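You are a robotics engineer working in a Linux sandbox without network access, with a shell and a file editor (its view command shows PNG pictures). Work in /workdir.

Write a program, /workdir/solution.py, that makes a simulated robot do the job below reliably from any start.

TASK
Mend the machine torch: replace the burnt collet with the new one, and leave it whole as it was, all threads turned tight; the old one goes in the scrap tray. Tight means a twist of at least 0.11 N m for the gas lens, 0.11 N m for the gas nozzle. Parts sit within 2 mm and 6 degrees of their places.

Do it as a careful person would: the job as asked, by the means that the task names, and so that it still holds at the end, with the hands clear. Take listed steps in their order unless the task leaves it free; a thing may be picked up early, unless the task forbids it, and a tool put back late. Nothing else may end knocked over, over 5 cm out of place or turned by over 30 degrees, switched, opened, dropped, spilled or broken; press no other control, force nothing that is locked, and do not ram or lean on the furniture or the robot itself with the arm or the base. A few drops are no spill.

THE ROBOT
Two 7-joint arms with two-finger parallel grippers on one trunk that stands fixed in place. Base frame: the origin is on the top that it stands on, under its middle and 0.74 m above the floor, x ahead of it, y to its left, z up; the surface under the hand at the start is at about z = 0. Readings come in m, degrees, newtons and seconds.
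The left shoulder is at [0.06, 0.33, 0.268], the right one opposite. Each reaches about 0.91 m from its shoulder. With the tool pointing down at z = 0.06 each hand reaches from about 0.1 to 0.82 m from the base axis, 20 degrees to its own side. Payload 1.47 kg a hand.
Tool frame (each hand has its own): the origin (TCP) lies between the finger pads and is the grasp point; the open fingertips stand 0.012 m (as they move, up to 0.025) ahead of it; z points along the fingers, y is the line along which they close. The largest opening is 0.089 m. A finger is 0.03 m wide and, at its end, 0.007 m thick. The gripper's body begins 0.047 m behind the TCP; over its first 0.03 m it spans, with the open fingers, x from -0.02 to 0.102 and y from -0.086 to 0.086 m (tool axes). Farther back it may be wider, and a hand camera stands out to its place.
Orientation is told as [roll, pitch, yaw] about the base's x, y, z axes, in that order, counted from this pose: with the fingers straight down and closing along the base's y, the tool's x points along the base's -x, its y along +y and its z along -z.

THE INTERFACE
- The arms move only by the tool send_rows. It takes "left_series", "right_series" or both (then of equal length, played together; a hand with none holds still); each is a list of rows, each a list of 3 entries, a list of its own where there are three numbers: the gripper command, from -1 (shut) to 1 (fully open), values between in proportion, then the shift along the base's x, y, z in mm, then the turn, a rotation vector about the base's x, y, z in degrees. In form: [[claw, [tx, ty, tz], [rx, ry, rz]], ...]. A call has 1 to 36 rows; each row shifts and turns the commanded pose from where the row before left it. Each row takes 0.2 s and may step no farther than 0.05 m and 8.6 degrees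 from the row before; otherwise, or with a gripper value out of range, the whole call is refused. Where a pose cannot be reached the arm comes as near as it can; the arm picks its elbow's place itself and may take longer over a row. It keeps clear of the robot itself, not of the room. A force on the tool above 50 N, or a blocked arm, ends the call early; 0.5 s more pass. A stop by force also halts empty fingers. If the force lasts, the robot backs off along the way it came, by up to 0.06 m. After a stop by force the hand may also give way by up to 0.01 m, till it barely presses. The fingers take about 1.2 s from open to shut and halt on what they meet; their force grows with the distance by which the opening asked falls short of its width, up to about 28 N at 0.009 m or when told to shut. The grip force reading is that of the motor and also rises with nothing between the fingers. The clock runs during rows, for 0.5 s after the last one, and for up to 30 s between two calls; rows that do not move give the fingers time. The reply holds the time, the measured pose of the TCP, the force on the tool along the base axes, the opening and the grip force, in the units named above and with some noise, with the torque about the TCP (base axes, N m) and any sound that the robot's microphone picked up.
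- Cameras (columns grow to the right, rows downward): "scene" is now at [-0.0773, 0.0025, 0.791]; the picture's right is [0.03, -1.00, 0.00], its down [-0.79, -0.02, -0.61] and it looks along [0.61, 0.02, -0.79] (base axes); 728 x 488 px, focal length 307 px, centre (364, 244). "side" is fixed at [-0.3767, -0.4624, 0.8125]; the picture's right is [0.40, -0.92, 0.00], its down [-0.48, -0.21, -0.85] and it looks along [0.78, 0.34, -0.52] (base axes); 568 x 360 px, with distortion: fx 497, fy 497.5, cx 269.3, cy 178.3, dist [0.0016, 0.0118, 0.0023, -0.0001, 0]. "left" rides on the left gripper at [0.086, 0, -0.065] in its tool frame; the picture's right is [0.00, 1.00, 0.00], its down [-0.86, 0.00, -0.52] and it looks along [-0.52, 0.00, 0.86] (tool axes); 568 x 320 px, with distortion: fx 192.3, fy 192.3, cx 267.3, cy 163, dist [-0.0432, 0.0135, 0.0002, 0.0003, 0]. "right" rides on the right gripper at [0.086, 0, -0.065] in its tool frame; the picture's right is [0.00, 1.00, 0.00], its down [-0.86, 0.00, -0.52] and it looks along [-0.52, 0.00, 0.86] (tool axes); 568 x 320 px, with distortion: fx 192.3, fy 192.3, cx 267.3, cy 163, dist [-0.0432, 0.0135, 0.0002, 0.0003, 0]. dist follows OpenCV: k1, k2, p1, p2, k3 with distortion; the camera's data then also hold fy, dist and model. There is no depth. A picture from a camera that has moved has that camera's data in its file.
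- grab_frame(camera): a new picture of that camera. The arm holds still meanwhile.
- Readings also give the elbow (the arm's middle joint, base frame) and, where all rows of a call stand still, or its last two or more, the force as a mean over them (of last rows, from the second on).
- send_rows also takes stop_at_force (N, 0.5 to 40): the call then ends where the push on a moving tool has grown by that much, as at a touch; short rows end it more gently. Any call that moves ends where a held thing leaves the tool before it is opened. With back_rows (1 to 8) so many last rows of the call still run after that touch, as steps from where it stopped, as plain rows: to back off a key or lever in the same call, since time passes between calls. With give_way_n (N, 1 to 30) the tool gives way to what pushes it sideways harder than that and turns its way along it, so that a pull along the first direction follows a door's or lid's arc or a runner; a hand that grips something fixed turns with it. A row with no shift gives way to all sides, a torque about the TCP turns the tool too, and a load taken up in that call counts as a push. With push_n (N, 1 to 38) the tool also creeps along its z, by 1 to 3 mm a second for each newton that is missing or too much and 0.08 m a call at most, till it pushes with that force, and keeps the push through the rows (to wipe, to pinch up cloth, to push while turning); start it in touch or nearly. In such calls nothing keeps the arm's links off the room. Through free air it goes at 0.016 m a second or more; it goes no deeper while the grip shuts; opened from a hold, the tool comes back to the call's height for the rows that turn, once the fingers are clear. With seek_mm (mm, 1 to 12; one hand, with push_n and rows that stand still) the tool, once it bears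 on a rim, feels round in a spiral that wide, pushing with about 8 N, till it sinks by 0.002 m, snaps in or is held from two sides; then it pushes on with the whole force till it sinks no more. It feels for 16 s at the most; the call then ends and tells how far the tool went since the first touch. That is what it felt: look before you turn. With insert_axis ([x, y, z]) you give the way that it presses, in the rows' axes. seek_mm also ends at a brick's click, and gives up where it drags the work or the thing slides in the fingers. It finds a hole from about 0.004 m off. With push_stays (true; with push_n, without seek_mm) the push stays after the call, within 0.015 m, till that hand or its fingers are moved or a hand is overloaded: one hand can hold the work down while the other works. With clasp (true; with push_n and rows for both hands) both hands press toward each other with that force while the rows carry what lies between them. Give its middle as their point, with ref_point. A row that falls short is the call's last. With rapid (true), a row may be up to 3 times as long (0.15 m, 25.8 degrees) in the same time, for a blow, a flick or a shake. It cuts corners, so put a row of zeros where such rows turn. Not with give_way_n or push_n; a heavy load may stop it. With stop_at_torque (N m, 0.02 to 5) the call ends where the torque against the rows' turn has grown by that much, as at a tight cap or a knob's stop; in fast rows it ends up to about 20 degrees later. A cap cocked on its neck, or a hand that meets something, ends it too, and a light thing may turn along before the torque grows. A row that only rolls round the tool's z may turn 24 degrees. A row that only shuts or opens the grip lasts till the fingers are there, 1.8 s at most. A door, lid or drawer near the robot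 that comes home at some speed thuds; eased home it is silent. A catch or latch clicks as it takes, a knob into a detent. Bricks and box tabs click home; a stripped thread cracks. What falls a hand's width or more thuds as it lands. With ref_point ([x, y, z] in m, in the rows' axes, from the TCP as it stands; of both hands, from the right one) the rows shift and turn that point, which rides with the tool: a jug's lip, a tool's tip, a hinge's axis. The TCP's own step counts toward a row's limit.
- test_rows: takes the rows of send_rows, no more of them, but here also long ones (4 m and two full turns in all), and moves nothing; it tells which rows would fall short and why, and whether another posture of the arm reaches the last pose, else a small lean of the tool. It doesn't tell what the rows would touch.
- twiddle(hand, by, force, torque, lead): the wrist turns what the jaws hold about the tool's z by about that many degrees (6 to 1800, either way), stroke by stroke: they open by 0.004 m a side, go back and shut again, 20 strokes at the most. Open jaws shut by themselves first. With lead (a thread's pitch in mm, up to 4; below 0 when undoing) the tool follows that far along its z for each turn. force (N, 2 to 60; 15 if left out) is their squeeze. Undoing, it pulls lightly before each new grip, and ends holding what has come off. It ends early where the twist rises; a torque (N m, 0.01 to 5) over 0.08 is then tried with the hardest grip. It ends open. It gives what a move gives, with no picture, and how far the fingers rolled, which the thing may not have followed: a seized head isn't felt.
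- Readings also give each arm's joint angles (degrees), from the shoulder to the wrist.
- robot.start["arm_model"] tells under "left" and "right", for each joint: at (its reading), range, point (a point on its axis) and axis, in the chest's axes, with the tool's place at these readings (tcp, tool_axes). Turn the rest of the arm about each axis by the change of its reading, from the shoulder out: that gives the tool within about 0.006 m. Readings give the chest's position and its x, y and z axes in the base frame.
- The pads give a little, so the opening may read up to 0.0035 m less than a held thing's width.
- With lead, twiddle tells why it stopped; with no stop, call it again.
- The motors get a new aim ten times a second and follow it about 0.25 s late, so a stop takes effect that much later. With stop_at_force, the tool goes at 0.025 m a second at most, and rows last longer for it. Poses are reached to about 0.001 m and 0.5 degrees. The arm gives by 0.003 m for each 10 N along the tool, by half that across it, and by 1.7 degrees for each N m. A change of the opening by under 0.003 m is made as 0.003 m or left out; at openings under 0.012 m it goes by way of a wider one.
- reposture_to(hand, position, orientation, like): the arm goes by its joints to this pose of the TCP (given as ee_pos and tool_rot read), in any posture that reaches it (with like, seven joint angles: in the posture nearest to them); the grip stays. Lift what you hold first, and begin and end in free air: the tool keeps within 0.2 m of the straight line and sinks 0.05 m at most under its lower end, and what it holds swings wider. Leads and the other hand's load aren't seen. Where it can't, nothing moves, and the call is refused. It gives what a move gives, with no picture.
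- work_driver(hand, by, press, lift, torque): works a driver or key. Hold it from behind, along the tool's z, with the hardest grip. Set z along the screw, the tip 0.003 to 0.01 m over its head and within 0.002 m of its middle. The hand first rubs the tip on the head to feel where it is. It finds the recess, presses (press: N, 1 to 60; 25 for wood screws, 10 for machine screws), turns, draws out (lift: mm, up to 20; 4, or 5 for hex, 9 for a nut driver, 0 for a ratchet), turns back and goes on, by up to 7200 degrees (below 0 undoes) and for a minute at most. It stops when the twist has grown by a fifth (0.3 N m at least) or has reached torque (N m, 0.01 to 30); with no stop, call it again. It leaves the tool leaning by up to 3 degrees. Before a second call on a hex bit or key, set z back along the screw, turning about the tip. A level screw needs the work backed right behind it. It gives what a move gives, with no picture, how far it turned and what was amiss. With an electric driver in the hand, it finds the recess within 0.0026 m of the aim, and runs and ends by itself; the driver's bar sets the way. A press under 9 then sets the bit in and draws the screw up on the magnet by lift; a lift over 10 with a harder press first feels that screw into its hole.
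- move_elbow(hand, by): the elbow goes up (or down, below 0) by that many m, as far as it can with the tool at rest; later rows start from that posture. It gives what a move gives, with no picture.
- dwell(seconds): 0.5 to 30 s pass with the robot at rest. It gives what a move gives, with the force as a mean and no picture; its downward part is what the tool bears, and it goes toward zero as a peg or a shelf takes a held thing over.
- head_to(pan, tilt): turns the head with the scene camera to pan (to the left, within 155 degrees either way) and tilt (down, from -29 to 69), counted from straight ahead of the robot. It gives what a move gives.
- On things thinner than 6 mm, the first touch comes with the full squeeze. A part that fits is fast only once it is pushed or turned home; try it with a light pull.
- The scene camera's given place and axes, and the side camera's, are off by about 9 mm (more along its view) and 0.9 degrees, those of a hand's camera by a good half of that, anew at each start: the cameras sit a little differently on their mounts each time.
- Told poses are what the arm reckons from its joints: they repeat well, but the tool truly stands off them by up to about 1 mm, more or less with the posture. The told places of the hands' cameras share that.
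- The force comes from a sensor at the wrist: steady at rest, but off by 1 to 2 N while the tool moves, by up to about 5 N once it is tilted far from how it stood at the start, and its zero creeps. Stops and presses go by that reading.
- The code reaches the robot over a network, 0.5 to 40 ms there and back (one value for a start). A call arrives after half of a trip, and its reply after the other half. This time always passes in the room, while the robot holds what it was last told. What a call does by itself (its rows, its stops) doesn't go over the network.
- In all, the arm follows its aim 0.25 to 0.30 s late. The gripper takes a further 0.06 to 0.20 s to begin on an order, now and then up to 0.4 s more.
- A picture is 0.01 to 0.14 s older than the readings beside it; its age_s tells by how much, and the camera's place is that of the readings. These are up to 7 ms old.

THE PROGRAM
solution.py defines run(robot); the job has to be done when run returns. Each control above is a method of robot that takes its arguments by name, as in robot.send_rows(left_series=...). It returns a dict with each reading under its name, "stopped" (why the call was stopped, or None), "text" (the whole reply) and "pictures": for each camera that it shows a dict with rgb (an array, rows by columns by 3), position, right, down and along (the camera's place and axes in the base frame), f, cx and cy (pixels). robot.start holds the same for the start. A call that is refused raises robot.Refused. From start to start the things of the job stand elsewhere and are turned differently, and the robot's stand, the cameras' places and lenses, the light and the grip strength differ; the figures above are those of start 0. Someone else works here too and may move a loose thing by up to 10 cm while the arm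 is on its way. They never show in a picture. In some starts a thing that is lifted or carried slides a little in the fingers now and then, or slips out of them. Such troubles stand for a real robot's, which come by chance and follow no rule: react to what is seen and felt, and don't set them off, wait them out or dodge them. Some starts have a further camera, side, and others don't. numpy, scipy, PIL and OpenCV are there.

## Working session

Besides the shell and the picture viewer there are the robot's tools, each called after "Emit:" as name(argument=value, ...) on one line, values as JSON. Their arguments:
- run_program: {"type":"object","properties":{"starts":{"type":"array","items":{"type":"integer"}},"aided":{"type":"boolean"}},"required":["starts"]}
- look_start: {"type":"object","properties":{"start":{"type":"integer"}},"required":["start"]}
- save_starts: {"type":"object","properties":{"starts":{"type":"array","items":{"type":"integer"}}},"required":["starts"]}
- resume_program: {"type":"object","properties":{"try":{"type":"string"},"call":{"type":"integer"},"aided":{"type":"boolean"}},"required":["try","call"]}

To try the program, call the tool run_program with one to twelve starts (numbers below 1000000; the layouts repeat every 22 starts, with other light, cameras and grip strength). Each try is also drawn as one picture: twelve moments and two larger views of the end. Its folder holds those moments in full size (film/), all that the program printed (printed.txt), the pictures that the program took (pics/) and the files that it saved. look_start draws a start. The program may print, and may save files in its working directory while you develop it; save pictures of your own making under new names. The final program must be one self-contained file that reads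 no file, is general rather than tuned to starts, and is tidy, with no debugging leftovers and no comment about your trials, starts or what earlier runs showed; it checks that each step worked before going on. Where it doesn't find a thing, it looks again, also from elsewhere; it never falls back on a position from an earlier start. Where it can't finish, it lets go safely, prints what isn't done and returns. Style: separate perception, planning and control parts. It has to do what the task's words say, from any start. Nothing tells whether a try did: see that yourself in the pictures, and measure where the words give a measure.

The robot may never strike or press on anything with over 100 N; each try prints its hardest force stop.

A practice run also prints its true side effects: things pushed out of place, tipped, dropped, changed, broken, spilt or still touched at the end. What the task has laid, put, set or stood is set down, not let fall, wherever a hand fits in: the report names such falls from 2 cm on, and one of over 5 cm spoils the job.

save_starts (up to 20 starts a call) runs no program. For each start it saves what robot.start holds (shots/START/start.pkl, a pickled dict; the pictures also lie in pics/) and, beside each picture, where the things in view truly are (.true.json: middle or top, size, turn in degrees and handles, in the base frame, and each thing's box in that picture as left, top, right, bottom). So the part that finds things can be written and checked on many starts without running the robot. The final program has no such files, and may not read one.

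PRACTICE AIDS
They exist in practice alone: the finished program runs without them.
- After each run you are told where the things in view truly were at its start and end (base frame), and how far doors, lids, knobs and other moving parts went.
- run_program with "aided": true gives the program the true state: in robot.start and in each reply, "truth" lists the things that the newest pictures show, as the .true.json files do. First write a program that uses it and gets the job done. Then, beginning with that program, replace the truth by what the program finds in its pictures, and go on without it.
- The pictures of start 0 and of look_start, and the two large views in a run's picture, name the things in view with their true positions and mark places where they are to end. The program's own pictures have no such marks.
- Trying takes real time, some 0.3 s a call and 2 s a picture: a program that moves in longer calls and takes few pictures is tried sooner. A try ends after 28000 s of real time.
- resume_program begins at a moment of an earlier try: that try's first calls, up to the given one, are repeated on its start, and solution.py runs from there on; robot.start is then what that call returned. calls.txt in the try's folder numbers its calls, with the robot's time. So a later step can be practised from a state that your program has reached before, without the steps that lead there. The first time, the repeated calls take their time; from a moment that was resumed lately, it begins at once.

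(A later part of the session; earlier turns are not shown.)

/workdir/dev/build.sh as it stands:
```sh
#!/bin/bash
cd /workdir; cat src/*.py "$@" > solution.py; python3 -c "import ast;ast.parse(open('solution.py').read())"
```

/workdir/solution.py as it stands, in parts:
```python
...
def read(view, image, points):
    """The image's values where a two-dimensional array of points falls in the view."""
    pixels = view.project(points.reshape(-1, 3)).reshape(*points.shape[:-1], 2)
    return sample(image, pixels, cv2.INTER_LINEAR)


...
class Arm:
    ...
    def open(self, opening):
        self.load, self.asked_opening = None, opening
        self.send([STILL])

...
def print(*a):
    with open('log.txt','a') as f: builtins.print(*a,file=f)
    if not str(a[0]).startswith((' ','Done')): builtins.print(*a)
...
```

Emit:
run_program(starts=[970221,361443,701350,847272,812966,51915,315709,23581,451184,313087,722432,932325], aided=true)

```text
start 970221: the program ran to its end; ended at 667 s after 394 calls; force stops 0; side effects: none; picture: runs/049_start970221/film.png
truly, at the start (base frame, m): insulator ring middle [0.6, -0.025, 0.088], turned 0.0 degrees; new collet middle [0.472, -0.122, 0.016], turned -47.0 degrees; wire guide middle [0.634, -0.025, 0.12], turned 0.0 degrees; gas nozzle middle [0.6, -0.025, 0.118], turned 0.0 degrees; scrap top [0.39, 0.1, 0.004], turned 0.0 degrees; slotted block middle [0.4, -0.175, 0.014], turned 9.0 degrees; scrap tray middle [0.39, 0.1, 0.013], turned 0.0 degrees; spares holder middle [0.41, -0.02, 0.015], turned 0.0 degrees; leaflet middle [0.625, 0.282, 0.133], turned -7.0 degrees
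truly, at the end (base frame, m): insulator ring middle [0.6, -0.025, 0.088], turned 0.0 degrees; new collet middle [0.6, -0.025, 0.102], turned -36.0 degrees; wire guide middle [0.634, -0.025, 0.12], turned 0.0 degrees; gas nozzle middle [0.6, -0.025, 0.118], turned 8.0 degrees; burnt collet middle [0.39, 0.101, 0.02], turned 68.0 degrees; scrap top [0.39, 0.1, 0.004], turned 0.0 degrees
Trying again, since the gas lens has left the fingers.

start 361443: the program ran to its end; ended at 581 s after 329 calls; force stops 0; side effects: none; picture: runs/049_start361443/film.png
truly, at the start (base frame, m): insulator ring middle [0.225, -0.1, 0.088], turned -90.0 degrees; new collet middle [0.104, -0.02, 0.016], turned -130.0 degrees; pointed tungsten electrode middle [0.225, -0.1, 0.118], turned -90.0 degrees; wire guide middle [0.225, -0.134, 0.12], turned -90.0 degrees; gas lens middle [0.225, -0.1, 0.112], turned -90.0 degrees; gas nozzle middle [0.225, -0.1, 0.118], turned -90.0 degrees; scrap top [0.35, 0.11, 0.004], turned -90.0 degrees; leaflet middle [0.538, -0.236, 0.133], turned -93.0 degrees; spares holder middle [0.23, 0.09, 0.015], turned -90.0 degrees; scrap tray middle [0.35, 0.11, 0.013], turned -90.0 degrees; slotted block middle [0.075, 0.1, 0.014], turned -81.0 degrees
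truly, at the end (base frame, m): insulator ring middle [0.225, -0.1, 0.088], turned -90.0 degrees; pointed tungsten electrode middle [0.225, -0.1, 0.118], turned -89.0 degrees; wire guide middle [0.225, -0.134, 0.12], turned -90.0 degrees; gas lens middle [0.225, -0.1, 0.112], turned -78.0 degrees; gas nozzle middle [0.225, -0.1, 0.118], turned -108.0 degrees; burnt collet middle [0.35, 0.11, 0.02], turned -152.0 degrees; scrap top [0.35, 0.11, 0.004], turned -90.0 degrees

start 701350: the program ran to its end; ended at 567 s after 343 calls; force stops 0; side effects: none; picture: runs/049_start701350/film.png
truly, at the start (base frame, m): insulator ring middle [0.6, -0.075, 0.088], turned 0.0 degrees; new collet middle [0.53, -0.003, 0.016], turned -17.0 degrees; wire guide middle [0.634, -0.075, 0.12], turned 0.0 degrees; gas lens middle [0.6, -0.075, 0.112], turned 0.0 degrees; gas nozzle middle [0.6, -0.075, 0.118], turned 0.0 degrees; scrap top [0.39, 0.05, 0.004], turned 0.0 degrees; slotted block middle [0.4, -0.225, 0.014], turned 9.0 degrees; spares holder middle [0.41, -0.07, 0.015], turned 0.0 degrees; scrap tray middle [0.39, 0.05, 0.013], turned 0.0 degrees
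truly, at the end (base frame, m): insulator ring middle [0.6, -0.075, 0.088], turned 0.0 degrees; new collet middle [0.6, -0.075, 0.102], turned -82.0 degrees; wire guide middle [0.634, -0.075, 0.12], turned 0.0 degrees; gas lens middle [0.6, -0.075, 0.112], turned -4.0 degrees; gas nozzle middle [0.6, -0.075, 0.118], turned -8.0 degrees; scrap top [0.39, 0.05, 0.004], turned 0.0 degrees

start 847272: the program ran to its end; ended at 567 s after 336 calls; force stops 0; side effects: none; picture: runs/049_start847272/film.png
truly, at the start (base frame, m): insulator ring middle [0.65, -0.025, 0.088], turned 0.0 degrees; new collet middle [0.53, -0.085, 0.016], turned -106.0 degrees; wire guide middle [0.684, -0.025, 0.12], turned 0.0 degrees; gas nozzle middle [0.65, -0.025, 0.118], turned 0.0 degrees; scrap top [0.44, 0.1, 0.004], turned 0.0 degrees; scrap tray middle [0.44, 0.1, 0.013], turned 0.0 degrees; spares holder middle [0.46, -0.02, 0.015], turned 0.0 degrees; slotted block middle [0.45, -0.175, 0.014], turned 9.0 degrees
truly, at the end (base frame, m): insulator ring middle [0.65, -0.025, 0.088], turned 0.0 degrees; new collet middle [0.65, -0.025, 0.102], turned -152.0 degrees; wire guide middle [0.683, -0.025, 0.12], turned 0.0 degrees; gas nozzle middle [0.65, -0.025, 0.118], turned 9.0 degrees; burnt collet middle [0.44, 0.099, 0.02], turned 50.0 degrees; scrap top [0.44, 0.1, 0.004], turned 0.0 degrees

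start 812966: the program ran to its end; ended at 565 s after 331 calls; force stops 0; side effects: none; picture: runs/049_start812966/film.png
truly, at the start (base frame, m): insulator ring middle [0.6, -0.075, 0.088], turned 0.0 degrees; new collet middle [0.429, -0.155, 0.016], turned -41.0 degrees; wire guide middle [0.634, -0.075, 0.12], turned 0.0 degrees; gas nozzle middle [0.6, -0.075, 0.118], turned 0.0 degrees; scrap top [0.39, 0.05, 0.004], turned 0.0 degrees; slotted block middle [0.4, -0.225, 0.014], turned 9.0 degrees; leaflet middle [0.598, 0.224, 0.133], turned 1.0 degrees; scrap tray middle [0.39, 0.05, 0.013], turned 0.0 degrees; spares holder middle [0.41, -0.07, 0.015], turned 0.0 degrees
truly, at the end (base frame, m): insulator ring middle [0.6, -0.075, 0.088], turned 0.0 degrees; new collet middle [0.6, -0.075, 0.102], turned -129.0 degrees; wire guide middle [0.634, -0.075, 0.12], turned 1.0 degrees; gas nozzle middle [0.6, -0.075, 0.118], turned 10.0 degrees; burnt collet middle [0.39, 0.049, 0.02], turned 68.0 degrees; scrap top [0.39, 0.05, 0.004], turned 0.0 degrees

start 51915: the program ran to its end; ended at 591 s after 339 calls; force stops 0; side effects: none; picture: runs/049_start51915/film.png
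truly, at the start (base frame, m): insulator ring middle [0.513, 0.265, 0.088], turned 45.0 degrees; new collet middle [0.441, 0.057, 0.016], turned 124.0 degrees; wire guide middle [0.537, 0.289, 0.12], turned 45.0 degrees; gas nozzle middle [0.513, 0.265, 0.118], turned 45.0 degrees; scrap top [0.298, 0.193, 0.004], turned 33.0 degrees; leaflet middle [0.463, 0.548, 0.133], turned 35.0 degrees; slotted block middle [0.477, 0.017, 0.014], turned 54.0 degrees; spares holder middle [0.375, 0.134, 0.015], turned 45.0 degrees
truly, at the end (base frame, m): insulator ring middle [0.513, 0.265, 0.088], turned 45.0 degrees; new collet middle [0.513, 0.265, 0.102], turned 144.0 degrees; wire guide middle [0.536, 0.289, 0.12], turned 45.0 degrees; gas nozzle middle [0.513, 0.265, 0.118], turned 36.0 degrees; burnt collet middle [0.296, 0.195, 0.02], turned 1.0 degrees; scrap top [0.298, 0.193, 0.004], turned 33.0 degrees; leaflet middle [0.463, 0.548, 0.133], turned 35.0 degrees

start 315709: the program ran to its end; ended at 573 s after 334 calls; force stops 0; side effects: none; picture: runs/049_start315709/film.png
truly, at the start (base frame, m): insulator ring middle [0.407, -0.371, 0.088], turned -45.0 degrees; new collet middle [0.396, -0.262, 0.016], turned 32.0 degrees; pointed tungsten electrode middle [0.407, -0.371, 0.118], turned -45.0 degrees; wire guide middle [0.43, -0.395, 0.12], turned -45.0 degrees; gas lens middle [0.407, -0.371, 0.112], turned -45.0 degrees; gas nozzle middle [0.407, -0.371, 0.118], turned -45.0 degrees; scrap top [0.346, -0.134, 0.004], turned -45.0 degrees; scrap tray middle [0.346, -0.134, 0.013], turned -45.0 degrees; leaflet middle [0.684, -0.272, 0.133], turned -53.0 degrees; spares holder middle [0.276, -0.233, 0.015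], turned -45.0 degrees; slotted block middle [0.159, -0.336, 0.014], turned -36.0 degrees
truly, at the end (base frame, m): insulator ring middle [0.407, -0.371, 0.088], turned -45.0 degrees; new collet middle [0.407, -0.371, 0.102], turned 18.0 degrees; pointed tungsten electrode middle [0.407, -0.371, 0.118], turned -28.0 degrees; wire guide middle [0.43, -0.395, 0.12], turned -45.0 degrees; gas nozzle middle [0.407, -0.371, 0.118], turned -36.0 degrees; burnt collet middle [0.346, -0.135, 0.02], turned -5.0 degrees; scrap top [0.346, -0.134, 0.004], turned -45.0 degrees

start 23581: the program ran to its end; ended at 564 s after 326 calls; force stops 0; side effects: none; picture: runs/049_start23581/film.png
truly, at the start (base frame, m): insulator ring middle [0.225, -0.1, 0.088], turned -90.0 degrees; new collet middle [0.351, 0.199, 0.016], turned -153.0 degrees; pointed tungsten electrode middle [0.225, -0.1, 0.118], turned -90.0 degrees; wire guide middle [0.225, -0.134, 0.12], turned -90.0 degrees; gas lens middle [0.225, -0.1, 0.112], turned -90.0 degrees; gas nozzle middle [0.225, -0.1, 0.118], turned -90.0 degrees; scrap top [0.35, 0.11, 0.004], turned -90.0 degrees; leaflet middle [0.538, -0.045, 0.133], turned -96.0 degrees; spares holder middle [0.23, 0.09, 0.015], turned -90.0 degrees; scrap tray middle [0.35, 0.11, 0.013], turned -90.0 degrees; slotted block middle [0.075, 0.1, 0.014], turned -81.0 degrees
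truly, at the end (base frame, m): insulator ring middle [0.225, -0.1, 0.088], turned -90.0 degrees; new collet middle [0.225, -0.1, 0.102], turned 169.0 degrees; pointed tungsten electrode middle [0.225, -0.1, 0.118], turned -92.0 degrees; wire guide middle [0.225, -0.134, 0.12], turned -90.0 degrees; gas lens middle [0.225, -0.1, 0.112], turned -77.0 degrees; gas nozzle middle [0.225, -0.1, 0.118], turned -82.0 degrees; burnt collet middle [0.35, 0.111, 0.02], turned -151.0 degrees; scrap top [0.35, 0.11, 0.004], turned -90.0 degrees

start 451184: the program ran to its end; ended at 580 s after 337 calls; force stops 0; side effects: none; picture: runs/049_start451184/film.png
truly, at the start (base frame, m): insulator ring middle [0.65, -0.025, 0.088], turned 0.0 degrees; new collet middle [0.53, -0.085, 0.016], turned -106.0 degrees; wire guide middle [0.684, -0.025, 0.12], turned 0.0 degrees; gas lens middle [0.65, -0.025, 0.112], turned 0.0 degrees; gas nozzle middle [0.65, -0.025, 0.118], turned 0.0 degrees; scrap top [0.44, 0.1, 0.004], turned 0.0 degrees; slotted block middle [0.45, -0.175, 0.014], turned 9.0 degrees; spares holder middle [0.46, -0.02, 0.015], turned 0.0 degrees; scrap tray middle [0.44, 0.1, 0.013], turned 0.0 degrees
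truly, at the end (base frame, m): new collet middle [0.65, -0.025, 0.102], turned -151.0 degrees; wire guide middle [0.683, -0.025, 0.12], turned 0.0 degrees; gas lens middle [0.65, -0.025, 0.112], turned 13.0 degrees; gas nozzle middle [0.65, -0.025, 0.118], turned 8.0 degrees; burnt collet middle [0.44, 0.099, 0.02], turned 62.0 degrees; scrap top [0.44, 0.1, 0.004], turned 0.0 degrees

start 313087: the program ran to its end; ended at 575 s after 336 calls; force stops 0; side effects: none; picture: runs/049_start313087/film.png
truly, at the start (base frame, m): insulator ring middle [0.225, -0.1, 0.088], turned -90.0 degrees; new collet middle [0.104, -0.02, 0.016], turned -130.0 degrees; wire guide middle [0.225, -0.134, 0.12], turned -90.0 degrees; gas lens middle [0.225, -0.1, 0.112], turned -90.0 degrees; gas nozzle middle [0.225, -0.1, 0.118], turned -90.0 degrees; scrap top [0.35, 0.11, 0.004], turned -90.0 degrees; spares holder middle [0.23, 0.09, 0.015], turned -90.0 degrees; scrap tray middle [0.35, 0.11, 0.013], turned -90.0 degrees; leaflet middle [0.538, -0.236, 0.133], turned -93.0 degrees
truly, at the end (base frame, m): insulator ring middle [0.225, -0.1, 0.088], turned -90.0 degrees; new collet middle [0.225, -0.1, 0.102], turned 170.0 degrees; wire guide middle [0.225, -0.134, 0.12], turned -90.0 degrees; gas lens middle [0.225, -0.1, 0.112], turned -84.0 degrees; gas nozzle middle [0.225, -0.1, 0.118], turned -86.0 degrees; burnt collet middle [0.348, 0.11, 0.02], turned -152.0 degrees; scrap top [0.35, 0.11, 0.004], turned -90.0 degrees

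start 722432: the program ran to its end; ended at 567 s after 330 calls; force stops 0; side effects: none; picture: runs/049_start722432/film.png
truly, at the start (base frame, m): insulator ring middle [0.6, -0.025, 0.088], turned 0.0 degrees; new collet middle [0.542, -0.162, 0.016], turned 90.0 degrees; wire guide middle [0.634, -0.025, 0.12], turned 0.0 degrees; gas nozzle middle [0.6, -0.025, 0.118], turned 0.0 degrees; scrap top [0.39, 0.1, 0.004], turned 0.0 degrees; slotted block middle [0.4, -0.175, 0.014], turned 9.0 degrees; spares holder middle [0.41, -0.02, 0.015], turned 0.0 degrees; scrap tray middle [0.39, 0.1, 0.013], turned 0.0 degrees
truly, at the end (base frame, m): insulator ring middle [0.6, -0.025, 0.088], turned 0.0 degrees; new collet middle [0.6, -0.025, 0.102], turned 105.0 degrees; wire guide middle [0.634, -0.025, 0.12], turned 0.0 degrees; gas nozzle middle [0.6, -0.025, 0.118], turned 10.0 degrees; burnt collet middle [0.39, 0.1, 0.02], turned -69.0 degrees; scrap top [0.39, 0.1, 0.004], turned 0.0 degrees

start 932325: the program ran to its end; ended at 594 s after 334 calls; force stops 0; side effects: none; picture: runs/049_start932325/film.png
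truly, at the start (base frame, m): insulator ring middle [0.407, -0.371, 0.088], turned -45.0 degrees; new collet middle [0.396, -0.262, 0.016], turned 32.0 degrees; pointed tungsten electrode middle [0.407, -0.371, 0.118], turned -45.0 degrees; wire guide middle [0.43, -0.395, 0.12], turned -45.0 degrees; gas lens middle [0.407, -0.371, 0.112], turned -45.0 degrees; gas nozzle middle [0.407, -0.371, 0.118], turned -45.0 degrees; scrap top [0.346, -0.134, 0.004], turned -45.0 degrees; leaflet middle [0.684, -0.272, 0.133], turned -53.0 degrees; scrap tray middle [0.346, -0.134, 0.013], turned -45.0 degrees; spares holder middle [0.276, -0.233, 0.015], turned -45.0 degrees
truly, at the end (base frame, m): insulator ring middle [0.407, -0.371, 0.088], turned -45.0 degrees; new collet middle [0.407, -0.371, 0.102], turned -64.0 degrees; wire guide middle [0.43, -0.395, 0.12], turned -45.0 degrees; gas nozzle middle [0.407, -0.371, 0.118], turned -31.0 degrees; burnt collet middle [0.346, -0.135, 0.02], turned 1.0 degrees; scrap top [0.347, -0.134, 0.004], turned -45.0 degrees
```

```bash
cd /workdir; cat dev/tw.py; python dev/tw.py 049 2>&1 | tail -14 | cut -c1-170; cat src/a_head.py src/b_shapes.py
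```

```text
import re,glob,numpy as np,sys
# per run and part: the turn between the torque stop and the end, and the last twists
for part in ('lens','nozzle'):
    out=[]
    for f in sorted(glob.glob('/workdir/runs/0[34]*/log.txt')):
        if f<'/workdir/runs/035': continue
        seq=[];n=0
        for l in open(f):
            if 'tighten' in l: seq.append(float(re.search(r'Tz ([-0-9.]+)',l)[1]))
            if 'grew by' in l and 'screw_on' in l: n+=1
            if l.startswith('Done'):
                if 'screw the gas '+part in l and not 'unscrew' in l: out.append((len(seq),min(seq[-2:]),max(seq),n,f.split('/')[3],seq))
                seq=[];n=0
    a=np.array([o[:4] for o in out]); print(part,len(a),'steps,last pair,max,stops'); print(np.round(np.percentile(a,[0,5,50,95,100],axis=0),2).T)
    for o in sorted(out,key=lambda o:o[0])[:5]+sorted(out,key=lambda o:o[1])[:3]: print(' ',o[4],o[3],o[5][-14:])
  036_start822 1 [0.12, 0.01, 0.01, 0.12, 0.16, 0.16, 0.19, 0.34, 0.25]
nozzle 134 steps,last pair,max,stops
[[ 3.    4.    6.    8.35 12.  ]
 [ 0.25  0.25  0.29  0.42  0.52]
 [ 0.27  0.28  0.38  0.5   0.61]
 [ 1.    1.    1.    2.    2.  ]]
  036_start812 1 [0.15, 0.29, 0.31]
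  037_start571565 1 [-0.03, 0.28, 0.31]
  037_start307150 1 [-0.08, 0.05, 0.26, 0.27]
  038_start435481 1 [0.13, 0.04, 0.26, 0.31]
  038_start628363 1 [0.18, 0.22, 0.26, 0.33]
  035_start801 1 [0.09, 0.16, 0.22, 0.22, 0.14, 0.25, 0.37]
  036_start819 1 [-0.05, 0.07, 0.09, 0.25, 0.27]
  036_start820 1 [0.12, 0.14, 0.19, 0.27, 0.24, 0.25, 0.39]
"""Replace the burnt collet of a machine torch.

The torch is taken apart from the top (wire guide, gas nozzle, gas lens, electrode,
collet) and built up again in the order of its leaflet. The file has five parts:
the shapes of things, perception, planning, control, and the job itself.
Lengths are in metres and angles in degrees.
"""
from dataclasses import dataclass, field, replace
from functools import cached_property
from itertools import product

import cv2
import numpy as np
from scipy.optimize import least_squares
from scipy.spatial import ConvexHull
from scipy.spatial.transform import Rotation


class Trouble(Exception):
    """A step has failed, and trying it again has not helped."""


class Setback(Exception):
    """A step has failed, but may work from its beginning again."""


class Slip(Setback):
    """A part has left the fingers at this place."""

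    def __init__(self, part, place):
        super().__init__(f"the {part.name} has left the fingers")
        self.place = place


# ----------------------------------------------------------------------------
# Shapes
# ----------------------------------------------------------------------------

UP = np.array([0.0, 0.0, 1.0])


def turn(axis, degrees):
    """The rotation matrix of a turn about the x, y or z axis."""
    c, s = np.cos(np.radians(degrees)), np.sin(np.radians(degrees))
    i, j = {"x": (1, 2), "y": (2, 0), "z": (0, 1)}[axis]
    matrix = np.eye(3)
    matrix[i, i], matrix[i, j], matrix[j, i], matrix[j, j] = c, -s, s, c
    return matrix


def wrap(degrees):
    return (degrees + 180.0) % 360.0 - 180.0


def heading(vector):
    return float(np.degrees(np.arctan2(vector[1], vector[0])))


def apart(a, b):
    """The level distance between two points."""
    return float(np.hypot(a[0] - b[0], a[1] - b[1]))


class Pose:
    """A place and three axes. Calling it carries points out of its frame."""

    def __init__(self, place=(0.0, 0.0, 0.0), axes=None):
        self.place = np.array(place, float)
        self.axes = np.eye(3) if axes is None else np.array(axes, float)

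    @classmethod
    def level(cls, x, y, z=0.0, yaw=0.0):
        return cls((x, y, z), turn("z", yaw))

    def __call__(self, points):
        return np.asarray(points, float) @ self.axes.T + self.place

    def __mul__(self, other):
        return Pose(self(other.place), self.axes @ other.axes)

    def inverse(self):
        return Pose(-self.place @ self.axes, self.axes.T)

    def shifted(self, shift):
        return Pose(self.place + shift, self.axes)

    def raised(self, height):
        return self.shifted(height * UP)

    @property
    def yaw(self):
        return heading(self.axes[:, 0])


def angle(a, b):
    return float(np.degrees(np.arctan2(np.linalg.norm(np.cross(a, b)), np.dot(a, b))))


def swung(a, b):
    """The rotation matrix of the least turn that takes direction a to b."""
    hinge = np.cross(a, b)
    return Rotation.from_rotvec(angle(a, b) * hinge / (np.linalg.norm(hinge) + 1e-18), degrees=True).as_matrix()


def upright(pose):
    return pose.axes[2, 2] > 0.9


def block(xs, ys, zs):
    """The corners of a box. Every shape is a list of such convex pieces."""
    return np.array([(x, y, z) for x in xs for y in ys for z in zs], float)


def lathed(*profile, sides=32):
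    """A convex piece of revolution about z, from its (radius, height) pairs."""
    angles = np.arange(sides) * 2 * np.pi / sides
    ring = np.column_stack([np.cos(angles), np.sin(angles)])
    return np.vstack([np.column_stack([r * ring, np.full(sides, z)]) for r, z in profile])


def rod(start, end, radius):
    """A round bar between two points of the x-z plane."""
    (x0, z0), (x1, z1) = start, end
    length = np.hypot(x1 - x0, z1 - z0)
    lean = np.degrees(np.arctan2(x1 - x0, z1 - z0))
    return Pose((x0, 0, z0), turn("y", lean))(lathed((radius, 0), (radius, length), sides=12))


def placed(shape, pose):
    return [pose(piece) for piece in shape]
```

```bash
cd /workdir && cat src/e_fit.py src/f1_find.py
```

```text
def pieces_of(things):
    return [piece for thing, pose in things.items() for piece in placed(thing.shape, pose)]


def patches_of(thing):
    """Its (colour, pieces) pairs, with the flat marks last."""
    return [*thing.painted.items(), *thing.marks.items()]


def hiding(view, piece, others):
    """Those of the other pieces that may hide some of this one from the camera, which is above them all."""
    away = (piece.mean(0) - view.camera.place) * (1, 1, 0)
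    low, high, far = piece.min(0), piece.max(0), (piece @ away).max()

    def enclosed(other):
        return np.all(other.max(0) < high - 0.002) and np.all(other.min(0)[:2] > low[:2] + 0.002)

    return [other for other in others
            if other[:, 2].max() > low[2] + 0.0005 and (other @ away).min() < far and not enclosed(other)]


def uncovered(view, cuts, covers, window):
    """These (piece, stencil) pairs, less what the covers hide of each."""
    return [(piece, cut * (1 - view.stencil(hiding(view, piece, covers), window))) for piece, cut in cuts]


def unlike(thing, pieces, pose):
    """The thing's pieces other than these, placed."""
    return placed([piece for piece in thing.shape if not any(piece is own for own in pieces)], pose)


def likeness(view, thing, pose, others, slack=0.0):
    """How well the thing's colours fill its silhouette and end there, within `slack` of this pose.

    Returns the likeness from 0 to 1, the weight that it deserves, and where the thing fits best.
    """
    middle = pose(thing.middle)
    depth = view.depth(middle)
    reach = int(np.ceil(slack * view.focal[0] / max(depth, 0.05)))
    frame = view.window(placed(thing.shape, pose), 4, whole=True)
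    if frame is None or not view.covers(view.project(middle)[0], -reach - 10):
        return 0.0, 0.0, pose
    wide = np.add(frame, (-reach, -reach, reach, reach))
    inside = crop(np.ones(view.image.shape[:2], np.float32), wide)
    neighbours = [piece for other in others.items() for piece in view.showing(*other, wide)]
    scores, weights = [], []
    for colour, pieces in patches_of(thing):
        alike = [piece for other, at in others.items() for piece in placed(other.painted.get(colour, ()), at)]
        free = inside * (1 - view.stencil(view.own + alike, wide))
        whole = [(piece, view.stencil([piece], frame)) for piece in placed(pieces, pose)]
        whole = uncovered(view, whole, unlike(thing, pieces, pose), frame)
        drawn = np.max([cut for _, cut in uncovered(view, whole, neighbours, frame)], axis=0)
        around, seen = cv2.dilate(drawn, np.ones((7, 7), np.uint8)), crop(view.mask(colour), wide) * free
        shared, due, found = (cv2.matchTemplate(a, b, cv2.TM_CCORR)
                              for a, b in ((seen, drawn), (free, drawn), (seen, around)))
        scores.append(shared / (due + found - shared + 1.0))
        weights.append(np.sqrt(np.clip(due, 0, 400)) * (1.0 if not weights else 0.5))
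        if len(weights) == 1:
            shown = due / (np.max([cut for _, cut in whole], axis=0).sum() + 1e-6)
    total = np.sum(weights, axis=0) + 1e-6
    score = np.sum(np.multiply(scores, weights), axis=0) / total
    offsets = np.hypot(*(np.indices(score.shape) - reach)) / max(reach, 1)
    row, column = np.unravel_index(np.argmax(score * np.minimum(2 * shown, 1) - 0.05 * offsets), score.shape)
    best = view.lift(view.project(middle) + (column - reach, row - reach), middle[2])[0]
    weight = weights[0][row, column] / 20 * np.clip(2 * shown[row, column] - 0.4, 0, 1)
    return float(score[row, column]), float(weight), pose.shifted(best - middle)


def within(pixels, hull, margin):
    """Which pixels lie in this convex polygon, grown by the margin."""
    edges = np.roll(hull, -1, 0) - hull
    normals = np.column_stack([edges[:, 1], -edges[:, 0]])
    normals /= np.linalg.norm(normals, axis=1, keepdims=True) + 1e-9
    return np.all(pixels @ normals.T - (hull * normals).sum(1) < margin, axis=1)


def hull_of(view, piece):
    pixels = view.project(piece)
    order = cv2.convexHull(pixels.astype(np.float32), returnPoints=False)[:, 0]
    return order, pixels[order]


def outline(view, shape, pose, others):
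    """Points on the shape's visible outline, in its own frame, and their normals in the picture."""
    pieces = placed(shape, pose)
    if view.window(pieces, 0) is None:
        return np.zeros((0, 3)), np.zeros((0, 2))
    hulls = [hull_of(view, piece) for piece in pieces]
    points, normals = [], []
    for piece, there, (order, hull) in zip(shape, pieces, hulls):
        edges = np.roll(hull, -1, 0) - hull
        lengths = np.linalg.norm(edges, axis=1) + 1e-9
        ends = np.cumsum(lengths)
        stations = np.arange(0.5, ends[-1], max(1.0, ends[-1] / 160))
        k = np.searchsorted(ends, stations)
        share = (1 - (ends[k] - stations) / lengths[k])[:, None]
        spots = piece[order[k]] * (1 - share) + piece[np.roll(order, -1)[k]] * share
        facing = np.column_stack([edges[k, 1], -edges[k, 0]]) / lengths[k, None]
        pixels = view.project(pose(spots))
        shown = view.covers(pixels, 4)
        for _, other in hulls:
            if other is not hull:
                shown &= ~within(pixels + 0.7 * facing, other, 0.0)
        for cover in hiding(view, there, others) + view.own:
            if view.window([cover], 2) is not None:
                shown &= ~within(pixels + facing, hull_of(view, cover)[1], 1.0)
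        points.append(spots[shown])
        normals.append(facing[shown])
    return np.vstack(points), np.vstack(normals)


def edge_offsets(view, colour, pixels, normals, reach):
    """How far along each normal the colour's edge lies, and whether there is one."""
    steps = np.arange(-reach - 2.0, reach + 2.01, 0.25)
    lines = pixels[:, None] + steps[:, None] * normals[:, None]
    strength = sample(view.mask(colour), lines)
    if reach > 2:
        profile, least = strength, 0.3
    else:
        colours = sample(view.image, lines)
        contrast = colours[:, np.abs(steps + 2) < 1].mean(1) - colours[:, np.abs(steps - 2) < 1].mean(1)
        contrast /= np.linalg.norm(contrast, axis=1, keepdims=True) + 1e-6
        profile, least = (colours * contrast[:, None]).sum(2), 0.08
    fall = profile[:, :-6] - profile[:, 6:]
    middles = steps[3:-3]
    best = np.argmax(fall * (np.abs(middles) <= reach) * (1 - 0.4 * (middles / reach) ** 2), axis=1)
    best = np.clip(best, 1, len(middles) - 2)
    rows = np.arange(len(best))
    before, peak, after = fall[rows, best - 1], fall[rows, best], fall[rows, best + 1]
    nudge = np.clip(0.5 * (before - after) / np.minimum(before - 2 * peak + after, -1e-6), -1, 1)
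    inside = strength[rows, np.maximum(best - 4, 0)]
    return middles[best] + 0.25 * nudge, (peak > least) & (inside > 0.3)


def fit_outline(views, thing, pose_from, spread, others, reaches, mount_from=None):
    """The unknowns that lay a thing's outline on the edges in the views, and the share of it that found one.

    `pose_from` makes the thing's pose from the unknowns, and `mount_from` the cameras' mount;
    `spread` is how far each unknown may stray from zero.
    """
    spread, patches, neighbours = np.array(spread, float), patches_of(thing), pieces_of(others)
    state = np.zeros(len(spread) + len(patches))  # the unknowns, then how much blur swells each patch

    def settle(state):
        unknowns = spread * state[:len(spread)]
        for view in views if mount_from else ():
            view.remount(mount_from(unknowns))
        return unknowns, pose_from(unknowns)

    def misses(state, matches):
        pose = settle(state)[1]
        return np.concatenate([((view.project(pose(points)) - edges) * normals).sum(1) + 0.5 * state[len(spread) + k]
                               for view, k, points, normals, edges in matches])

    share = 0.0
    for reach in reaches:
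        pose, matches, total = settle(state)[1], [], 0
        for k, (colour, shape) in enumerate(patches):
            covers = neighbours + unlike(thing, shape, pose)
            for view in views:
                points, normals = outline(view, shape, pose, covers)
                if len(points):
                    pixels = view.project(pose(points))
                    offsets, found = edge_offsets(view, colour, pixels, normals, reach)
                    edges = pixels + offsets[:, None] * normals
                    matches.append((view, k, points[found], normals[found], edges[found]))
                    total += len(points)
        if sum(len(match[2]) for match in matches) < 10:
            return settle(state)[0], 0.0

        def cost(state):
            gaps = misses(state, matches) / (0.2 * reach)
            return np.concatenate([np.sign(gaps) * np.sqrt(np.log1p(gaps ** 2)), state])

        state = least_squares(cost, state, method="lm", max_nfev=12 * (len(state) + 1)).x
        share = np.count_nonzero(np.abs(misses(state, matches)) < 0.7) / total
    return settle(state)[0], share


def finger_pieces(tool, opening):
    """The fingers and their links, as the hand's own camera sees them."""
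    tip = 0.0255 - 0.013 * (opening / 0.0887) ** 2

    def slab(side, half, near, far, *backs):
        return block((-half, half), side * (opening / 2 + np.array([near, far])), tip - np.array(backs))

    return [tool(piece) for side in (-1, 1) for piece in (
        slab(side, 0.0125, 0, 0.007, 0, 0.02), slab(side, 0.0145, 0, 0.0125, 0.019, 0.045),
        np.vstack([slab(side, 0.015, 0.002, 0.014, 0.04), slab(side, 0.02, 0.002, 0.034, 0.075)]))]


def agreement(views, thing, pose, others, slack):
    """The likeness over all the views that show the thing, and the pose that they agree on."""
    scores, weights, poses = zip(*(likeness(view, thing, pose, others, slack) for view in views))
    say = np.multiply(weights, np.power(scores, 4)) / np.square([view.depth(pose.place) for view in views]) + 1e-9
    place = np.average([found.place for found in poses], axis=0, weights=say)
    return float(np.dot(scores, weights) / (np.sum(weights) + 0.02)), Pose(place, pose.axes)


def find(views, thing, others, near, radius, plausible=None, least=0.55):
    """Where on the bench the thing stands within the radius; None if it isn't seen."""
    rests = [Pose.level(0, 0, 0, yaw) for yaw in range(0, int(thing.symmetry) or 1, 10)]
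    size, guesses, settled = np.sqrt(thing.areas.sum()), [], []
    for view in views:
        for pixel, area in view.blobs(thing.colour):
            spot = view.lift(pixel, thing.middle[2])[0]
            due = (size * view.focal[0] / max(view.depth(spot), 0.03)) ** 2
            if apart(spot, near) > radius or not 0.2 < area / due < 4:
                continue
            if any(apart(spot, other) < 0.3 * size for other in settled):
                continue
            for slack in (0.3 * size, 0.1 * size):
                poses = filter(plausible, (rest.shifted((spot - rest(thing.middle)) * (1, 1, 0)) for rest in rests))
                score, _, pose = max((likeness(view, thing, pose, others, slack) for pose in poses),
                                     key=lambda result: result[0] * min(3 * result[1], 1), default=(0, 0, None))
                if score < least - 0.15:
                    break
                spot = pose(thing.middle)
            else:
                guesses.append(pose)
                settled += [spot] if score > 0.75 else []
    results = [agreement(views, thing, pose, others, 0.008) for pose in guesses]
    score, pose = max(results, key=lambda result: result[0], default=(0.0, None))
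    return pose if score > least else None


NEAR, FAR = (3, 1.5, 1.5), (7, 4, 2, 1.5)      # how many pixels away edges are looked for, round by round


def measure(views, thing, pose, frame, spread, others, reaches=NEAR):
    """A thing's pose fitted to its outline, and the share of that found.

    `spread` is how far the given pose may be off: three shifts and three turns along the axes of `frame`.
    """
    spread = np.array(spread, float)

    def pose_from(unknowns):
        change = np.zeros(6)
        change[spread > 0] = unknowns
        nudge = Pose(change[:3], Rotation.from_rotvec(change[3:], degrees=True).as_matrix())
        return frame * nudge * frame.inverse() * pose

    unknowns, share = fit_outline(views, thing, pose_from, spread[spread > 0], others, reaches)
    return pose_from(unknowns), share


def outlined(views, thing, pose, others):
    """The share of its outline that the views show of a thing with this pose."""
    return measure(views, thing, pose, pose, (0.0005, 0.0005, 0.0005, 0, 0, 0), others)[1]


def locate(views, thing, pose, others):
    """The best of several fits of a thing that rests on its ground near this pose, and its share."""
    spread = (0.005, 0.005, 0, 0, 0, 4.0 if thing.symmetry or not upright(pose) else 0)
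    return max((measure(views, thing, start, Pose(start(thing.middle)), spread, others, reaches)
                for start in (pose, agreement(views, thing, pose, others, 0.015)[1]) for reaches in (NEAR, FAR)),
               key=lambda fit: fit[1])


def calibrate(views, thing, pose, others):
    """A hand camera's mount and a thing's pose, from views all round it; also the share of its outline found.

    Such views can't tell a turn of the camera about the vertical from one of the thing, so the camera is given none.
    """
    level_axes = np.linalg.svd(views[0].told.axes[2:])[2][1:]

    def mount_from(unknowns):
        return np.concatenate([unknowns[:3], unknowns[3:5] @ level_axes])

    def pose_from(unknowns):
        return Pose.level(*pose.place[:2] + unknowns[5:7], 0, pose.yaw + unknowns[7])

    spread = [0.006] * 3 + [0.012] * 2 + [0.01, 0.01, 6.0]
    unknowns, share = fit_outline(views, thing, pose_from, spread, others, (7, 5, *NEAR), mount_from)
    return mount_from(unknowns), pose_from(unknowns), share


def sighting_mount(view, seen, true):
    """The camera's turn that makes a point which it puts at `seen` lie in the direction of `true`."""
    a, b = view.told.inverse()([seen, true])
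    return np.concatenate([np.zeros(3), np.cross(a, b) / np.linalg.norm(a) / np.linalg.norm(b)])


def band_ray(view, expected):
    """The direction in which the held electrode's violet band is seen near this place; None if it isn't."""
    column, row = view.project(expected)[0].astype(int)
    window = (column - 12, row - 24, column + 13, row + 25)
    strength = crop(violet(view.image), window)
    rows, columns = np.indices(strength.shape)
    nearness = np.exp(-((rows - 24) / 24) ** 2 - ((columns - 12) / 6) ** 2)
    peak = np.unravel_index(np.argmax(strength * nearness), strength.shape)
    if strength[peak] * nearness[peak] < 0.04:
        return None
    weights = np.maximum(strength - 0.4 * strength[peak], 0) * (np.hypot(rows - peak[0], columns - peak[1]) < 5)
    return view.rays(np.add(window[:2], [np.average(index, weights=weights) for index in (columns, rows)]))[0]


def onto_ray(view, ray, frame, spread):
    """The likeliest shift, along the frame's axes and with this spread on each, that puts its origin on the ray."""
    start, way = frame.inverse()(view.camera.place) / spread, ray @ frame.axes / spread
    return spread * (start - way * (start @ way) / (way @ way))


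def electrode_in_hand(view, pose, tool, pressed):
    """The held electrode's pose, by its band. When it is pressed, it tips about the fingertips."""
    frame = Pose.level(*pose(BAND), tool.yaw)
    ray = band_ray(view, frame.place)
    if ray is None:
        return pose
    shift, slide = (onto_ray(view, ray, frame, np.array(spread)) for spread in ((4, 3, 1), (1, 8, 12)))
    if angle(ray, -UP) > 60:    # seen from the side, a shift toward the camera doesn't show
        return pose.shifted(frame.axes @ slide)
    if pressed:
        pivot = pose((0, 0, pose.inverse()(tool((0, 0, FINGER_REACH)))[2]))
        return Pose(pivot, swung(frame.place - pivot, frame(shift) - pivot)) * pose.shifted(-pivot)
    return pose.shifted(frame.axes @ (slide if abs(shift[0]) > 0.0018 and slide[2] < 0 else shift))


def part_in_hand(view, part, pose, tool, pressed, others):
    """The pose of any other held part, by its outline."""
    frame = Pose.level(*pose((0, 0, part.pinch)), tool.yaw)
    ahead, _, above = (view.camera.place - pose(part.middle)) @ frame.axes
    slope = ahead / max(above, 0.01)    # the shift that looks like a unit of slide

    def fit(start, shift=0.0, slide=0.0, lean=0.0):
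        fitted, share = measure([view], part, start, frame, (shift, 0.0007, slide, 0, lean, 0), others, (4, 2, 1.5))
        return (fitted, share) if share > 0.35 else (pose, 0.0)

    slid, share = pose, 0.0
    if slope > 0.35:
        slid, share = max((fit(pose.raised(-slide), slide=0.005) for slide in (0, 0.005, 0.010, 0.015)),
                          key=lambda result: result[1] + 4 * (result[0].place[2] - pose.place[2]))
    shift, lean = slope * (pose.place[2] - slid.place[2]), 0.0 if part.thread else 3.0
    shifted, rival = fit(pose.shifted(shift * frame.axes[:, 0]), shift=0.001, lean=lean * pressed)
    if slope < 2 and (shift < 0.0012 or rival > share + 0.15):
        return shifted
    return fit(slid, slide=0.002, lean=lean)[0] if lean else slid
```

```bash
cd /workdir && dev/build.sh && wc -l solution.py && python3 -c "import ast;ast.parse(open('solution.py').read());print('ok')" && grep -nE "open\(|pickle|np\.load|imread|imwrite|truth|hook|LOG|\.save" solution.py | head -20; sed -n 1,60p solution.py
```

```text
2234 solution.py
ok
1771:    def open(self, opening):
2010:            arm.open(arm.opening + 0.012)
2019:            arm.open(arm.opening + FINGER_ROOM)
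2050:            arm.open(grasp.opening)
2078:        arm.open(0.0)
2108:        arm.open(arm.opening + FINGER_ROOM)
2181:        arm.open(part.span(grip.axes[1]) + 0.014)
"""Replace the burnt collet of a machine torch.

The torch is taken apart from the top (wire guide, gas nozzle, gas lens, electrode,
collet) and built up again in the order of its leaflet. The file has five parts:
the shapes of things, perception, planning, control, and the job itself.
Lengths are in metres and angles in degrees.
"""
from dataclasses import dataclass, field, replace
from functools import cached_property
from itertools import product

import cv2
import numpy as np
from scipy.optimize import least_squares
from scipy.spatial import ConvexHull
from scipy.spatial.transform import Rotation


class Trouble(Exception):
    """A step has failed, and trying it again has not helped."""


class Setback(Exception):
    """A step has failed, but may work from its beginning again."""


class Slip(Setback):
    """A part has left the fingers at this place."""

    def __init__(self, part, place):
        super().__init__(f"the {part.name} has left the fingers")
        self.place = place


# ----------------------------------------------------------------------------
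# Shapes
# ----------------------------------------------------------------------------

UP = np.array([0.0, 0.0, 1.0])


def turn(axis, degrees):
    """The rotation matrix of a turn about the x, y or z axis."""
    c, s = np.cos(np.radians(degrees)), np.sin(np.radians(degrees))
    i, j = {"x": (1, 2), "y": (2, 0), "z": (0, 1)}[axis]
    matrix = np.eye(3)
    matrix[i, i], matrix[i, j], matrix[j, i], matrix[j, j] = c, -s, s, c
    return matrix


def wrap(degrees):
    return (degrees + 180.0) % 360.0 - 180.0


def heading(vector):
    return float(np.degrees(np.arctan2(vector[1], vector[0])))


def apart(a, b):
    """The level distance between two points."""
```

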